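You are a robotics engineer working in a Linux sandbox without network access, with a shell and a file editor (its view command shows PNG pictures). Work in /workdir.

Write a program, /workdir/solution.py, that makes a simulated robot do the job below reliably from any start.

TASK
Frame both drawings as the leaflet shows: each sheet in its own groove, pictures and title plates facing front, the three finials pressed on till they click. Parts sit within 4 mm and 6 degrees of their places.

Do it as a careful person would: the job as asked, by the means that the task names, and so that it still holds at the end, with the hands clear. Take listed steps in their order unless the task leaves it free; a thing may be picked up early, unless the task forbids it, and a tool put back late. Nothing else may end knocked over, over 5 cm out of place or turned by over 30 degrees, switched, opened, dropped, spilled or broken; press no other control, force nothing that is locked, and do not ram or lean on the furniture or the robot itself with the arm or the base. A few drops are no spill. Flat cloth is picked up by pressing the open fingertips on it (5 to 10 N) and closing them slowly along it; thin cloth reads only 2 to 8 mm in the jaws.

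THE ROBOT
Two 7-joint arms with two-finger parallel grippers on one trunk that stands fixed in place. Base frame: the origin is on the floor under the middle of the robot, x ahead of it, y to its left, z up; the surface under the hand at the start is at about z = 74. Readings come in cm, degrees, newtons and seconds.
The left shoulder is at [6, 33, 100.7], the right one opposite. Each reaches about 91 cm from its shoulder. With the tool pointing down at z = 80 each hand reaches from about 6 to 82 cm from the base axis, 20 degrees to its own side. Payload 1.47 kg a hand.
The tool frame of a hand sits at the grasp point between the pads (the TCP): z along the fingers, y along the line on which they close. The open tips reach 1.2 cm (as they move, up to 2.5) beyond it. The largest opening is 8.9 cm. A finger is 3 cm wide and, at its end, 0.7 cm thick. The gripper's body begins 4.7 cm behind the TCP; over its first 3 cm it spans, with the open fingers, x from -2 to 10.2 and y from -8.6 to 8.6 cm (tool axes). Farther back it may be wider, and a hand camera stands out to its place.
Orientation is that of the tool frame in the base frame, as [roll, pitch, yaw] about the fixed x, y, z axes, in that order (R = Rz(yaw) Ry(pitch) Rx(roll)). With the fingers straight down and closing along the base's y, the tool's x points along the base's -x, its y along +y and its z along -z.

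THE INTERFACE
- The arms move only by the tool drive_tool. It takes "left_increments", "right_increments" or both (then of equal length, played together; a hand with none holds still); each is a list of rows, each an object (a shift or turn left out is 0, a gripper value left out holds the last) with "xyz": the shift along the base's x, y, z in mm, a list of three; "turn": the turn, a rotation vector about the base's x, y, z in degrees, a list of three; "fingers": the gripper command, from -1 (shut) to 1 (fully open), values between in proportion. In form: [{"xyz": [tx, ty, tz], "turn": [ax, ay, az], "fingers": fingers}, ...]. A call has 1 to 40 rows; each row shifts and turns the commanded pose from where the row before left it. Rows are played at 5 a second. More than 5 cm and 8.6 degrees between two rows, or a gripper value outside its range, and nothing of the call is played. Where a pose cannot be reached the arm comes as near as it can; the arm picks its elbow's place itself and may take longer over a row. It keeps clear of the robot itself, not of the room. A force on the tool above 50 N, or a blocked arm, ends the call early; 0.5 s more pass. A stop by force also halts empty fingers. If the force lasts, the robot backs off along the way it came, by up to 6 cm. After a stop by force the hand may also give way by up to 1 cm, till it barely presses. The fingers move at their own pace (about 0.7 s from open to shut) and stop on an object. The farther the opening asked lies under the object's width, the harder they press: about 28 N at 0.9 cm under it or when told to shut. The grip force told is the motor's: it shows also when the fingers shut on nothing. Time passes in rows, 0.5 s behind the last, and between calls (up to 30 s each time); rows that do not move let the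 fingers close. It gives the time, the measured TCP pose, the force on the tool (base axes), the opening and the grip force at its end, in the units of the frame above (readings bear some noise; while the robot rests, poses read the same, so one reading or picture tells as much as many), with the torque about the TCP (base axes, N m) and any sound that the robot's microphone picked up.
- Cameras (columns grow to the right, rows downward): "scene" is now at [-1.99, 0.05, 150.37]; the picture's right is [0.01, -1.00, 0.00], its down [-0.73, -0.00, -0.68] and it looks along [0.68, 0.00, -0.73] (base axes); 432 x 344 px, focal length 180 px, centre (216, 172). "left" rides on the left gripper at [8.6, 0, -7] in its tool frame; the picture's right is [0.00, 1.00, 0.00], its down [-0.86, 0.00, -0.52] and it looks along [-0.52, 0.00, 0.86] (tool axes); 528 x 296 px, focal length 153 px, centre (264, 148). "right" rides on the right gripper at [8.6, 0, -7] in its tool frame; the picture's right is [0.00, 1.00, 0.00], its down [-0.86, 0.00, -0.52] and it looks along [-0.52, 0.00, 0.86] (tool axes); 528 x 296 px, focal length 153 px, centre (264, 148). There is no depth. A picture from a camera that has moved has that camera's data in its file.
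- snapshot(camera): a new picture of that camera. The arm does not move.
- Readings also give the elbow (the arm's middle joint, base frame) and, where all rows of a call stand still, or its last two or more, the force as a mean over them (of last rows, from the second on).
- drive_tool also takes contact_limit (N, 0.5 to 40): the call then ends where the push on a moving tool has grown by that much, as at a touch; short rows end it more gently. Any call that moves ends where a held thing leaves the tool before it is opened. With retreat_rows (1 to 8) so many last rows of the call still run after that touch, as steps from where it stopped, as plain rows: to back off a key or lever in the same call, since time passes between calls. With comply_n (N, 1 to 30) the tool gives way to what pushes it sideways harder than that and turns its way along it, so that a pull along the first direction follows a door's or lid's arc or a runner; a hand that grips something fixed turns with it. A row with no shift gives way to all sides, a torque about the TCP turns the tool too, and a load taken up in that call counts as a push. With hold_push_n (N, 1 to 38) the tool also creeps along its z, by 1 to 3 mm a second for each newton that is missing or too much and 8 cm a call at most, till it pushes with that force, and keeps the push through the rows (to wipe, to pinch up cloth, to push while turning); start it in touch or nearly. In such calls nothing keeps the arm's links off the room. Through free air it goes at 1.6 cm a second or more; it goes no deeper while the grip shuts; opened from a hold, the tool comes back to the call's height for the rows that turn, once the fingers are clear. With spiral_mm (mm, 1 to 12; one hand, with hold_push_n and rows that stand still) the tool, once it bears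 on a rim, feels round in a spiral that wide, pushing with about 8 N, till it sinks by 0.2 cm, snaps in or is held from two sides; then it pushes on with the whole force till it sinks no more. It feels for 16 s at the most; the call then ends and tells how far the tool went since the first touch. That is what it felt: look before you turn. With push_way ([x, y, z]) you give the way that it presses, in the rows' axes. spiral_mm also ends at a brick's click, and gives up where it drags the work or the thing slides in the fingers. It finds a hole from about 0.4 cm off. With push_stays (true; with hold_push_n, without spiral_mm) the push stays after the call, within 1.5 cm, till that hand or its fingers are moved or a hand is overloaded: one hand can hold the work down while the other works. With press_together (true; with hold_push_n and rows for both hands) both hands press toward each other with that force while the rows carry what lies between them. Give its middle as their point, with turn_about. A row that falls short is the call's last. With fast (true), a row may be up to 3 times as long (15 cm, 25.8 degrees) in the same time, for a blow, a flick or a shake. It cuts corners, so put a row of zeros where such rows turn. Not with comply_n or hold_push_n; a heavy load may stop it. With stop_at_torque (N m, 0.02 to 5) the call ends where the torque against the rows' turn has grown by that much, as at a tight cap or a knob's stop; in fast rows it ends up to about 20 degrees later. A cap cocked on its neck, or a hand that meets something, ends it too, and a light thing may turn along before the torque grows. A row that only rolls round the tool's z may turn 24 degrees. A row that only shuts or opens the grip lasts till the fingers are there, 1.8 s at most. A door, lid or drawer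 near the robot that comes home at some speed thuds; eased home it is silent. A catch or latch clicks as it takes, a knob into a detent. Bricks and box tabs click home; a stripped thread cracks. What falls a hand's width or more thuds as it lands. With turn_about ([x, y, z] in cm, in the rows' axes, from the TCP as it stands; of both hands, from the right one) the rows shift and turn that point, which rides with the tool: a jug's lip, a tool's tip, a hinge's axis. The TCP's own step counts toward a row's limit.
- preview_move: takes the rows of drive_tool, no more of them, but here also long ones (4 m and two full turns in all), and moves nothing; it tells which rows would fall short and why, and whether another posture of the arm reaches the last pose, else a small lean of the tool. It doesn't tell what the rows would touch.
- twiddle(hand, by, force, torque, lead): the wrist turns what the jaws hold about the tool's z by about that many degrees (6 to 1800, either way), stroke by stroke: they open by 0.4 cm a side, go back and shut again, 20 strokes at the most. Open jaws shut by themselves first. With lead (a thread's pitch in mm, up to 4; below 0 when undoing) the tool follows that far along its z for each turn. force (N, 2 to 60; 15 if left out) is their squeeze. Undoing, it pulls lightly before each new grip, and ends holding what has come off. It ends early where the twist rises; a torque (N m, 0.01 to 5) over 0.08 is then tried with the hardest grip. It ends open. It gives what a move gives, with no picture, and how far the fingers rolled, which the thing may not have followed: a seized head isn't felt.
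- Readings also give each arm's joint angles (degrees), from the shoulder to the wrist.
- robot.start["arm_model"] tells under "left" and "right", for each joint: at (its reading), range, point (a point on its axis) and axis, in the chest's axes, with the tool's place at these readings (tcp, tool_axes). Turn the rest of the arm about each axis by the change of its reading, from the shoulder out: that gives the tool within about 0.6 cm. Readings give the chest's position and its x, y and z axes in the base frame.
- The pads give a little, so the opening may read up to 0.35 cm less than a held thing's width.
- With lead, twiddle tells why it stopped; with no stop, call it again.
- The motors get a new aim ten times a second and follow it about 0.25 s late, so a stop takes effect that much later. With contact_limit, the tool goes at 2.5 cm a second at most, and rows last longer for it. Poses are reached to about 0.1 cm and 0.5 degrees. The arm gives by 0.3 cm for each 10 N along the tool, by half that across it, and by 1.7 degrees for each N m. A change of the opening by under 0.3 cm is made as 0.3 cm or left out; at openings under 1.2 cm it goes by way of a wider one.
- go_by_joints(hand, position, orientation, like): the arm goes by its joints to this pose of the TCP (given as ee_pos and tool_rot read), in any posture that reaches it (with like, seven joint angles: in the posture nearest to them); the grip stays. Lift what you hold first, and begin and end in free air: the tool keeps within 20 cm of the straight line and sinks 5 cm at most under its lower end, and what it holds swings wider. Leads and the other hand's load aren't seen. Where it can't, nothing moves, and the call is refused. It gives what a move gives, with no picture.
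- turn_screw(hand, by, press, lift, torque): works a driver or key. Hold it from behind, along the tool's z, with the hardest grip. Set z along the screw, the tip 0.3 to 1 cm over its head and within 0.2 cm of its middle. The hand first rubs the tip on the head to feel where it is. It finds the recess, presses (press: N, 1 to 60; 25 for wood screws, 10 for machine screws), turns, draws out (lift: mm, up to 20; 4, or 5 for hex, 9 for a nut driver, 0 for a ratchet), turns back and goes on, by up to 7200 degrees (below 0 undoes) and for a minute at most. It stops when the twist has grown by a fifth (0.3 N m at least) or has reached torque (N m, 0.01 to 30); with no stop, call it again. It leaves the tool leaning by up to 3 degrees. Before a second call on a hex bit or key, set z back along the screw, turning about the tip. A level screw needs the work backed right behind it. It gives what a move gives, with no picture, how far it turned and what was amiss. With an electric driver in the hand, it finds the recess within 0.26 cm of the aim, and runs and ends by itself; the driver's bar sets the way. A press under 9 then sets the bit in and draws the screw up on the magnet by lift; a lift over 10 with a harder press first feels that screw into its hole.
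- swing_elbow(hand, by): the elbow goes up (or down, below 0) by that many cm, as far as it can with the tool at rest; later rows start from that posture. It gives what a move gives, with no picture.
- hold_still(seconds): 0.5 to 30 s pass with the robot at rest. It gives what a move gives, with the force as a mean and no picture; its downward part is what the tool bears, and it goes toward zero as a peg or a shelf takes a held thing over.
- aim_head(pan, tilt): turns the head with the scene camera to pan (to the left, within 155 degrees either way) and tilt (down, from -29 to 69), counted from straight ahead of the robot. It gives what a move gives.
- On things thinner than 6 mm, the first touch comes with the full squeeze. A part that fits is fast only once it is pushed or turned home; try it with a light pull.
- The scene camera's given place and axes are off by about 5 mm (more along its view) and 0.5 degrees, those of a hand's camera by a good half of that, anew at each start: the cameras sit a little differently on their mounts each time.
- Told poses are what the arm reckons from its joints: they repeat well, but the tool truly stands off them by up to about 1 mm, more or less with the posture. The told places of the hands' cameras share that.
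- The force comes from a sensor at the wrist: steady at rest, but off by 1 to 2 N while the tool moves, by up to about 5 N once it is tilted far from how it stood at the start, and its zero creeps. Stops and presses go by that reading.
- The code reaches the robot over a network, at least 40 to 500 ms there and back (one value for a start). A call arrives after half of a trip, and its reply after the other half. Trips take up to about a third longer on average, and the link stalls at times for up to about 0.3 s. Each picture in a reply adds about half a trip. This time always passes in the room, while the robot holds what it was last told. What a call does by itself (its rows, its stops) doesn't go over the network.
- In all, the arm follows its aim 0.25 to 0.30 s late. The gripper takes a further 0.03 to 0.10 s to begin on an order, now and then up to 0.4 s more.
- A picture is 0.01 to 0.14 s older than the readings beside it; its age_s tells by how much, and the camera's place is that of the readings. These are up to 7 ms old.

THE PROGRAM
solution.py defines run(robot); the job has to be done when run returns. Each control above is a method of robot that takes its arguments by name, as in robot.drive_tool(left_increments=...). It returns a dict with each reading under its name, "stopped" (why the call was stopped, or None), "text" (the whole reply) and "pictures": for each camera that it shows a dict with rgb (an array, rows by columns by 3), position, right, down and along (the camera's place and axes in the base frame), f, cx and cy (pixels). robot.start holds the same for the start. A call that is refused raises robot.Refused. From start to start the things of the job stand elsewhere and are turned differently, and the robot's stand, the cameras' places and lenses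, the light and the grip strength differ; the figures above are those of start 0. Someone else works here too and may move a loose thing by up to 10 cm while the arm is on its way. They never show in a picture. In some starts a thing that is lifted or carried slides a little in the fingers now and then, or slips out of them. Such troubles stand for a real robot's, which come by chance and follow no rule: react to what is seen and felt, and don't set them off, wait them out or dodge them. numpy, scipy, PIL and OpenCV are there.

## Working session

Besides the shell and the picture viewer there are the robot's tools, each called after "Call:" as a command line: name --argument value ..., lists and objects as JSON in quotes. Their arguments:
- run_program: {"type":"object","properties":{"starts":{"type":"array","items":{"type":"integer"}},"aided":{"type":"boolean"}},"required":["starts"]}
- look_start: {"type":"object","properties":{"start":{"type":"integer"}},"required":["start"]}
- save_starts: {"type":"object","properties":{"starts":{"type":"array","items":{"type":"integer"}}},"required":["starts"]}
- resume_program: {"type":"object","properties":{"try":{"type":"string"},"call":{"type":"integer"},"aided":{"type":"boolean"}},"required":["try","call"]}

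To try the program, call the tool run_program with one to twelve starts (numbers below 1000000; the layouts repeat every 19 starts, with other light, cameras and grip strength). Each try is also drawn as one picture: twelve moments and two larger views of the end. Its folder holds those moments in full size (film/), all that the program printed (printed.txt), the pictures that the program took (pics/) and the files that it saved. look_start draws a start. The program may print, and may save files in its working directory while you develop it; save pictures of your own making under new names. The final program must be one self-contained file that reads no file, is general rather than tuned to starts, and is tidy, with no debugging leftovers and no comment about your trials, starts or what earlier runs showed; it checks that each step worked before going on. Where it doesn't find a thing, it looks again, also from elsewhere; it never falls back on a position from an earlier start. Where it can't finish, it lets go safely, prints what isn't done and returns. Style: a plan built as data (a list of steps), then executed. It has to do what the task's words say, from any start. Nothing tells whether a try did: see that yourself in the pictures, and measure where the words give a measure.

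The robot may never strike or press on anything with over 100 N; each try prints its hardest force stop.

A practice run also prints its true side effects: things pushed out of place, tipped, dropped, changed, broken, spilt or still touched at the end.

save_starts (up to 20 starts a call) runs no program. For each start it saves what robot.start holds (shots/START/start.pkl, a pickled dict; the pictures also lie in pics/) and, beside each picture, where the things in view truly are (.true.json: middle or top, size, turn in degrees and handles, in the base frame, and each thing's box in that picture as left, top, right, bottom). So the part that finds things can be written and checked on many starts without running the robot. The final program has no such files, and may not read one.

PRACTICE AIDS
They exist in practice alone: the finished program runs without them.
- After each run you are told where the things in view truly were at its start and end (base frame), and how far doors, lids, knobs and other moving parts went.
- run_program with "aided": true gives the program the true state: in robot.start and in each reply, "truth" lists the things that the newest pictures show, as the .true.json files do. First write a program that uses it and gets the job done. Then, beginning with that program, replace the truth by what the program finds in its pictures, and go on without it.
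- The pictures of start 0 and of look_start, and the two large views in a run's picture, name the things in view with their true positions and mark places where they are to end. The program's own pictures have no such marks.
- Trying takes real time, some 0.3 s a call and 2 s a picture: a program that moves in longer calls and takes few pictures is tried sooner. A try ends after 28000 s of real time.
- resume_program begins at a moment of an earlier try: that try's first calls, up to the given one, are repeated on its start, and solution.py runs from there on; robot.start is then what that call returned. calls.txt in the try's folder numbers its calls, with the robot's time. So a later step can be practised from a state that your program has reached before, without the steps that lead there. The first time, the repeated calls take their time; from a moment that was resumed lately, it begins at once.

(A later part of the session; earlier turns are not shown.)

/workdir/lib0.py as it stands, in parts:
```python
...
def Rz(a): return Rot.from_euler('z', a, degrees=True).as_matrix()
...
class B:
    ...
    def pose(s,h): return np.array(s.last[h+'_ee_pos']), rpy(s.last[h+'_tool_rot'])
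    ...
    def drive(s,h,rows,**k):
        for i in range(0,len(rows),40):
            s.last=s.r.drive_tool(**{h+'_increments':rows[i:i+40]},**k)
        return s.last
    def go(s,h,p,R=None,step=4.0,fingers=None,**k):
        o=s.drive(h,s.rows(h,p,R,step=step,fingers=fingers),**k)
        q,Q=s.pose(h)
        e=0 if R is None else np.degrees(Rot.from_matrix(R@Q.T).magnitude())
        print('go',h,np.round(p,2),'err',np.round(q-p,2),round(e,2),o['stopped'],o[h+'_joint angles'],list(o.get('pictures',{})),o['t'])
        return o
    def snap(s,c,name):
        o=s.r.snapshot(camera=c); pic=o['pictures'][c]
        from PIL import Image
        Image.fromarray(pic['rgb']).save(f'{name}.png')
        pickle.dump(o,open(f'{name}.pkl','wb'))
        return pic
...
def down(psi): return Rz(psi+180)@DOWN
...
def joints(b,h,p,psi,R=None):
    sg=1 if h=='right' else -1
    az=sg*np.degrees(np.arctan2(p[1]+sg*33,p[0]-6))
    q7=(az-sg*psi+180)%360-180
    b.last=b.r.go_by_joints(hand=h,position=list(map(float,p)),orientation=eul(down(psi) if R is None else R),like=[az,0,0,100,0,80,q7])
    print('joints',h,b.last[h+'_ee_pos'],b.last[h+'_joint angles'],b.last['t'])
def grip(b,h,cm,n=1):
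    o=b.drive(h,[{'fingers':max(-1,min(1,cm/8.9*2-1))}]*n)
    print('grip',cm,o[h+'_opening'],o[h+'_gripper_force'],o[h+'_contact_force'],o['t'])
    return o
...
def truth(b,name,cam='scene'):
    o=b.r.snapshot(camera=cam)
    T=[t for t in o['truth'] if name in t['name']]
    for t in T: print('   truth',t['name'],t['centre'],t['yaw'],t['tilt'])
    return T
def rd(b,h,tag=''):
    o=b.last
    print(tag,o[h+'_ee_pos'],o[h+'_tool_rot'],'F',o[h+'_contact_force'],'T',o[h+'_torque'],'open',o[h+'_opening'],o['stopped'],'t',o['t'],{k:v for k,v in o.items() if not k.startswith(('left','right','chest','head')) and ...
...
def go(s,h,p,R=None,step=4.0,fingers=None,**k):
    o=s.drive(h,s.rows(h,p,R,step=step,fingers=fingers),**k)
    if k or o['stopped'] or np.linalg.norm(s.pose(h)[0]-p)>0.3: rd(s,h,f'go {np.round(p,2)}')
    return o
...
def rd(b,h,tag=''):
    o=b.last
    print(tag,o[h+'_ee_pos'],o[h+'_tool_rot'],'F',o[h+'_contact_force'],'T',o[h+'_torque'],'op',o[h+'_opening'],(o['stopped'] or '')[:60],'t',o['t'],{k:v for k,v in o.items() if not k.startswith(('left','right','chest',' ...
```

```bash
cd /workdir; cat lib0.py > solution.py; cat >> solution.py <<'E'
def err(b,h,p,R,tag=''):
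    q,Q=b.pose(h); print(tag,'err',np.round(q-p,2),np.round(Rot.from_matrix(Q@R.T).as_rotvec(degrees=True),2),b.last['t'])
def run(robot):
    b=B(robot)
    h='left'
    t=truth(b,'plinth')[0]
    def sock(k): return np.array(t['centre'][:2]+[76.4])+Rz(t['yaw'])@[12.1*k,1.5,0]
    b.go('right',[38,-35,105],down(0))
    for k,src in [(0,[64,23.2]),(-1,[64,29])]:
        b.go(h,src+[98],down(90)); grip(b,h,5)
        p=np.array(src+[89.]);R=down(90)
        b.go(h,p,R,step=2); err(b,h,p,R)
        for i in range(3):
            b.go(h,p,R); err(b,h,p,R,'fix')
        grip(b,h,0); g=b.pose(h)[0]-np.array(src+[75.8]); print(g)
        b.go(h,src+[93],R,step=1); b.go(h,src+[106],R)
        R=down(90+t['yaw']+90); s=sock(k)
        b.go(h,s+g+[0,0,16],R); p=s+g+[0,0,2.]; b.go(h,p,R); err(b,h,p,R)
        for i in range(3):
            b.go(h,p,R); err(b,h,p,R,'fix')
        b.last=robot.hold_still(seconds=1); err(b,h,p,R,'still')
        b.snap(h,f'P{k}')
        b.go(h,s+g-[0,0,.3],R,step=.2,contact_limit=6); print('depth',b.pose(h)[0]-s-g); print(b.last['text'].split('\n')[0],b.last['text'].split('\n')[-3:])
        b.drive(h,[{'xyz':[0,0,-1]}]*5); rd(b,h,'press')
        b.drive(h,[{'xyz':[0,0,1]}]*5); rd(b,h,'unpress')
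        b.drive(h,[{'xyz':[0,0,1]}]*5); rd(b,h,'pull')
        truth(b,'plinth')
        b.drive(h,[{'xyz':[0,0,-1]}]*5); rd(b,h,'back')
        grip(b,h,5)
        b.go(h,s+g+[0,0,8],R); b.snap(h,f'Q{k}')
        truth(b,'post')
    s=sock(-1); R=down(t['yaw']+180); ex=Rz(t['yaw'])
    grip(b,h,0)
    for d in ([0,1,0],[0,-1,0]):
        d=ex@np.array(d,float)
        b.go(h,s-d*3+[0,0,22],R); b.go(h,s-d*3+[0,0,14.5],R)
        b.go(h,s-d*2.3+[0,0,14.5],R)
        for i in range(5):
            b.drive(h,[{'xyz':(d*1.5).tolist()},{},{}]); print(round((b.pose(h)[0]-s)@d,2),np.round(np.array(b.last[h+'_contact_force'])@d,2))
        truth(b,'end post'); truth(b,'plinth')
        b.go(h,s-d*3+[0,0,14.5],R);b.go(h,s-d*3+[0,0,22],R)
        truth(b,'end post')
E
```

```text
(no output)
```

Call:
resume_program --try "runs/007_start2" --call 41 --aided true

```text
start 2: the program ran to its end; ended at 149 s after 81 calls; force stops 0; side effects: none; picture: runs/008_start2/film.png
truly, at the start (base frame, cm): frame plinth middle [57.7, -1.2, 75.2], turned -174.0 degrees; end post middle [64.0, 29.0, 82.9], turned -90.0 degrees; middle post middle [64.0, 23.2, 82.9], turned -90.0 degrees; end post middle [64.0, -23.0, 82.9], turned 90.0 degrees; glazing pane middle [60.5, 39.0, 81.1], turned -90.0 degrees; window mount middle [55.8, 39.0, 81.2], turned -90.0 degrees; pot study middle [51.5, 39.0, 81.1], turned -90.0 degrees; backing board middle [65.0, 39.0, 81.1], turned -90.0 degrees; gold title plate middle [51.5, 29.0, 76.4], turned -90.0 degrees; glazing pane middle [60.5, -33.0, 81.1], turned -90.0 degrees; window mount middle [55.8, -33.0, 81.2], turned -90.0 degrees; leaf study middle [51.5, -33.0, 81.1], turned -90.0 degrees; backing board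 middle [65.0, -33.0, 81.1], turned -90.0 degrees; silver title plate middle [51.5, -23.0, 76.4], turned -90.0 degrees; top rail middle [62.0, -17.1, 77.2], turned 0.0 degrees; finial middle [57.0, 29.0, 77.3], turned -90.0 degrees
truly, at the end (base frame, cm): frame plinth middle [43.8, -1.9, 75.2], turned -110.0 degrees; end post middle [57.8, 12.5, 75.7], turned 88.0 degrees; middle post middle [45.0, -2.4, 83.5], turned -110.0 degrees; end post middle [64.0, -23.0, 82.9], turned 90.0 degrees; glazing pane middle [60.5, 39.0, 81.1], turned -90.0 degrees; window mount middle [55.8, 39.0, 81.2], turned -90.0 degrees; pot study middle [51.5, 39.0, 81.1], turned -90.0 degrees; backing board middle [65.0, 39.0, 81.1], turned -90.0 degrees; gold title plate middle [51.5, 29.0, 76.4], turned -90.0 degrees; glazing pane middle [60.5, -33.0, 81.1], turned -90.0 degrees; window mount middle [55.8, -33.0, 81.2], turned -90.0 degrees; leaf study middle [51.5, -33.0, 81.1], turned -90.0 degrees; backing board middle [65.0, -33.0, 81.1], turned -90.0 degrees; silver title plate middle [51.5, -23.0, 76.4], turned -90.0 degrees; top rail middle [62.0, -17.1, 77.2], turned 0.0 degrees; finial middle [57.0, 23.2, 77.3], turned -90.0 degrees
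0.2, 0.0] 89.3
   truth end post [64.0, 29.0, 82.9] -90.0 0
   truth middle post [45.0, -2.4, 83.5] -110.0 0
   truth end post [64.0, -23.0, 82.9] 90.0 0
grip 5 4.96 0.2 [-0.1, 0.0, -0.1] 94.8
 err [ 0.04 -0.04  0.04] [-0.  -0.2 -0.2] 96.5
fix err [ 0.03 -0.02  0.01] [-0.   0.3  0.4] 97.4
fix err [ 0.02 -0.04 -0.01] [-0.  -0.1 -0.2] 98.2
fix err [ 0.   -0.03  0.  ] [-0.  -0.2 -0.2] 99.1
grip 0 3.0 28.0 [0.2, -0.4, -0.2] 100.2
[-0.04  0.06 13.23]
go [ 49.31   9.02 105.63] [56.02, 18.22, 105.72] [179.9, 0.0, 78.9] F [0.2, -0.1, -0.3] T [0.02, 0.04, 0.0] op 0.0 stopped in row 4 (left hand): the held thing left the tool;  t 104.8 {'heard': 'thud'}
 err [ 0.02 -0.06 -0.01] [ 0.19 -0.07  0.1 ] 106.5
fix err [ 0.01  0.05 -0.06] [ 0.09 -0.03  0.2 ] 107.3
fix err [-0.02  0.02  0.09] [-0.35 -0.08 -0.3 ] 108.2
fix err [ 0.   -0.01 -0.01] [ 0.09 -0.03  0.2 ] 109.1
still err [ 0.   -0.01 -0.  ] [ 0.06 -0.13  0.2 ] 110.7
go [49.31  9.02 89.33] [49.33, 9.03, 89.31] [-179.8, -0.1, 69.9] F [0.1, -0.1, 0.0] T [0.02, 0.02, 0.0] op 0.0  t 114.1 
depth [ 0.02201733  0.0127495  -0.32      ]
t: 114.1 ['chest position: [-0.0, -0.0, 100.72]', 'chest axes: [[1.0, 0.0, 0.0], [0.0, 1.0, 0.0], [0.0, 0.0, 1.0]]', 'head pan, tilt: [-1.1, 49.4]']
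press [49.33, 9.04, 88.84] [-179.8, -0.1, 69.9] F [0.4, -0.3, -0.1] T [0.05, 0.06, -0.01] op 0.0  t 115.8 
unpress [49.32, 9.0, 89.32] [-179.8, -0.1, 69.9] F [0.4, -0.3, -0.2] T [0.04, 0.06, -0.01] op 0.0  t 117.5 
pull [49.3, 9.01, 89.88] [-179.8, -0.1, 69.9] F [0.3, -0.2, -0.1] T [0.02, 0.04, -0.01] op 0.0  t 119.1 
   truth frame plinth [43.8, -1.9, 75.2] -110.0 0
back [49.33, 8.99, 89.31] [-179.8, -0.1, 69.9] F [0.2, 0.0, -0.1] T [0.0, 0.04, -0.01] op 0.0  t 121.0 
grip 5 5.0 0.0 [0.2, -0.1, -0.2] 122.3
   truth end post [57.8, 12.5, 75.7] 88.0 95
   truth middle post [45.0, -2.4, 83.5] -110.0 0
   truth end post [64.0, -23.0, 82.9] 90.0 0
grip 0 0.0 19.9 [0.1, -0.3, -0.3] 125.4
-2.23 0.16
-1.99 0.13
-1.9 0.13
-1.75 0.13
-1.65 0.26
   truth end post [57.8, 12.5, 75.7] 88.0 95
   truth end post [64.0, -23.0, 82.9] 90.0 0
   truth frame plinth [43.8, -1.9, 75.2] -110.0 0
   truth end post [57.8, 12.5, 75.7] 88.0 95
   truth end post [64.0, -23.0, 82.9] 90.0 0
-2.09 -0.38
-1.96 -0.35
-1.88 -0.16
-1.65 -0.5
-1.53 -0.25
   truth end post [57.8, 12.5, 75.7] 88.0 95
   truth end post [64.0, -23.0, 82.9] 90.0 0
   truth frame plinth [43.8, -1.9, 75.2] -110.0 0
   truth end post [57.8, 12.5, 75.7] 88.0 95
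   truth end post [64.0, -23.0, 82.9] 90.0 0
```

```bash
cd /workdir; head -48 $(ls -d runs/*/ | tail -1)printed.txt | cut -c1-230
```

```text
   truth frame plinth [43.8, -1.9, 75.2] -110.0 0
grip 5 5.0 0.0 [0.0, -0.2, -0.1] 62.5
 err [0.07 0.02 0.  ] [ 0.1 -0.1 -0. ] 64.1
fix err [-0.03  0.02  0.01] [ 0.1 -0.2 -0. ] 65.1
fix err [-0.02  0.02  0.01] [ 0.1 -0.2 -0. ] 65.9
fix err [-0.05 -0.08  0.  ] [-0.4  0.4 -0. ] 66.8
grip 0 3.0 27.9 [0.1, -0.4, 0.2] 68.1
[-0.04 -0.08 13.19]
 err [-0.01 -0.02  0.17] [-0.16 -0.15  0.1 ] 75.2
fix err [ 0.05 -0.09  0.18] [ 0.09 -0.03 -0.4 ] 76.1
fix err [-0.02  0.03  0.15] [-0.29 -0.21  0.1 ] 77.0
fix err [ 0.   -0.06  0.17] [-0.03 -0.09  0.1 ] 77.8
still err [ 0.   -0.06  0.16] [-0.03 -0.09  0.1 ] 79.5
go [45.17 -2.49 89.29] [45.18, -2.54, 91.76] [179.9, -0.1, 70.1] F [1.3, -0.9, 0.4] T [-0.16, -0.15, -0.01] op 3.0 stopped in row 3 (left hand): the force on the tool changed  t 81.0 
depth [ 0.01046107 -0.04696979  2.17      ]
t: 81.0 ['chest axes: [[1.0, 0.0, -0.0001], [0.0, 1.0, 0.0], [0.0001, 0.0, 1.0]]', 'head pan, tilt: [-1.1, 49.4]', "stopped in row 3 (left hand): the force on the tool changed by as much as was asked; the commanded pose now lies o
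press [45.17, -2.48, 91.76] [179.8, 0.0, 70.1] F [0.2, -0.1, 8.0] T [-0.12, -0.1, 0.0] op 3.0  t 82.8 
unpress [45.13, -2.5, 91.76] [179.7, -0.1, 70.1] F [2.0, -1.3, -0.3] T [-0.18, -0.36, -0.01] op 3.0  t 84.6 
pull [45.12, -2.43, 92.17] [-180.0, -0.2, 70.1] F [1.1, -0.6, -1.1] T [-0.04, -0.16, -0.01] op 3.0  t 86.2 
   truth frame plinth [43.8, -1.9, 75.2] -110.0 0
back [45.18, -2.45, 91.75] [-179.8, 0.0, 70.0] F [0.6, -0.7, 0.0] T [-0.16, -0.19, 0.0] op 3.0  t 88.2 
grip 5 4.96 0.0 [0.0, -0.2, 0.0] 89.3
   truth end post [64.0, 29.0, 82.9] -90.0 0
   truth middle post [45.0, -2.4, 83.5] -110.0 0
   truth end post [64.0, -23.0, 82.9] 90.0 0
grip 5 4.96 0.2 [-0.1, 0.0, -0.1] 94.8
 err [ 0.04 -0.04  0.04] [-0.  -0.2 -0.2] 96.5
fix err [ 0.03 -0.02  0.01] [-0.   0.3  0.4] 97.4
fix err [ 0.02 -0.04 -0.01] [-0.  -0.1 -0.2] 98.2
fix err [ 0.   -0.03  0.  ] [-0.  -0.2 -0.2] 99.1
grip 0 3.0 28.0 [0.2, -0.4, -0.2] 100.2
[-0.04  0.06 13.23]
go [ 49.31   9.02 105.63] [56.02, 18.22, 105.72] [179.9, 0.0, 78.9] F [0.2, -0.1, -0.3] T [0.02, 0.04, 0.0] op 0.0 stopped in row 4 (left hand): the held thing left the tool;  t 104.8 {'heard': 'thud'}
 err [ 0.02 -0.06 -0.01] [ 0.19 -0.07  0.1 ] 106.5
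fix err [ 0.01  0.05 -0.06] [ 0.09 -0.03  0.2 ] 107.3
fix err [-0.02  0.02  0.09] [-0.35 -0.08 -0.3 ] 108.2
fix err [ 0.   -0.01 -0.01] [ 0.09 -0.03  0.2 ] 109.1
still err [ 0.   -0.01 -0.  ] [ 0.06 -0.13  0.2 ] 110.7
go [49.31  9.02 89.33] [49.33, 9.03, 89.31] [-179.8, -0.1, 69.9] F [0.1, -0.1, 0.0] T [0.02, 0.02, 0.0] op 0.0  t 114.1 
depth [ 0.02201733  0.0127495  -0.32      ]
t: 114.1 ['chest position: [-0.0, -0.0, 100.72]', 'chest axes: [[1.0, 0.0, 0.0], [0.0, 1.0, 0.0], [0.0, 0.0, 1.0]]', 'head pan, tilt: [-1.1, 49.4]']
press [49.33, 9.04, 88.84] [-179.8, -0.1, 69.9] F [0.4, -0.3, -0.1] T [0.05, 0.06, -0.01] op 0.0  t 115.8 
unpress [49.32, 9.0, 89.32] [-179.8, -0.1, 69.9] F [0.4, -0.3, -0.2] T [0.04, 0.06, -0.01] op 0.0  t 117.5 
pull [49.3, 9.01, 89.88] [-179.8, -0.1, 69.9] F [0.3, -0.2, -0.1] T [0.02, 0.04, -0.01] op 0.0  t 119.1 
   truth frame plinth [43.8, -1.9, 75.2] -110.0 0
back [49.33, 8.99, 89.31] [-179.8, -0.1, 69.9] F [0.2, 0.0, -0.1] T [0.0, 0.04, -0.01] op 0.0  t 121.0 
grip 5 5.0 0.0 [0.2, -0.1, -0.2] 122.3
   truth end post [57.8, 12.5, 75.7] 88.0 95
```

```bash
cd /workdir; cat lib0.py > solution.py; cat >> solution.py <<'E'
def run(robot):
    import io,contextlib
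    b=B(robot); out=[]
    with contextlib.redirect_stdout(io.StringIO()):
        joints(b,'right',[42,-38,108],-90)
        joints(b,'left',[42,38,108],90)
        T=robot.snapshot(camera='scene')['truth']
        n=0
        for t in sorted(T,key=lambda t:('post' not in t['name'],t['centre'][0])):
            if t['tilt']>2 or not any(k in t['name'] for k in('post','study','mount','pane','backing')): continue
            c=np.array(t['centre']); h='left' if c[1]>3 else 'right'; sg=1 if h=='left' else -1
            psi=(t['yaw']+180)%180*1.0; psi=psi if sg>0 else psi-180
            if abs(abs(psi)-90)>10: continue
            R=down(psi); post='post' in t['name']
            z=87.5 if post else 87.4
            b.go(h,[c[0],c[1],97],R,fingers=0.1 if post else -0.5)
            b.go(h,[c[0],c[1],z],R,step=2.5); grip(b,h,0)
            p0,R0=b.pose(h); rel=R0.T@(c-p0); t0=b.last['t']
            msg=f"{t['name'][:8]:8s} {h[0]} t{t0:5.0f} g{b.last[h+'_gripper_force']:.0f} op{b.last[h+'_opening']}"
            for tag,p in(('lift',[c[0],c[1],103]),('carry',[40,sg*8,105])):
                o=b.go(h,p,R)
                if o['stopped']: msg+=f" | {tag} STOP {o['stopped'][:45]} t{o['t']}"; break
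                s=b.snap(h,f'C{n}{tag}'); p1,R1=b.pose(h)
                c1=min([u for u in s['truth'] if u['name']==t['name']],key=lambda u:np.linalg.norm(u['centre']-p1-R1@rel),default=None)
                if c1: msg+=f" | {tag} {np.round(R1.T@(c1['centre']-p1)-rel,1)+0} tilt {c1['tilt']} Fz {o[h+'_contact_force'][2]}"
            out.append(msg); n+=1
            b.go(h,[22,sg*15,100],R); grip(b,h,5); b.go(h,[40,sg*35,105],R)
    print('\n'.join(out))
E
```

```text
(no output)
```

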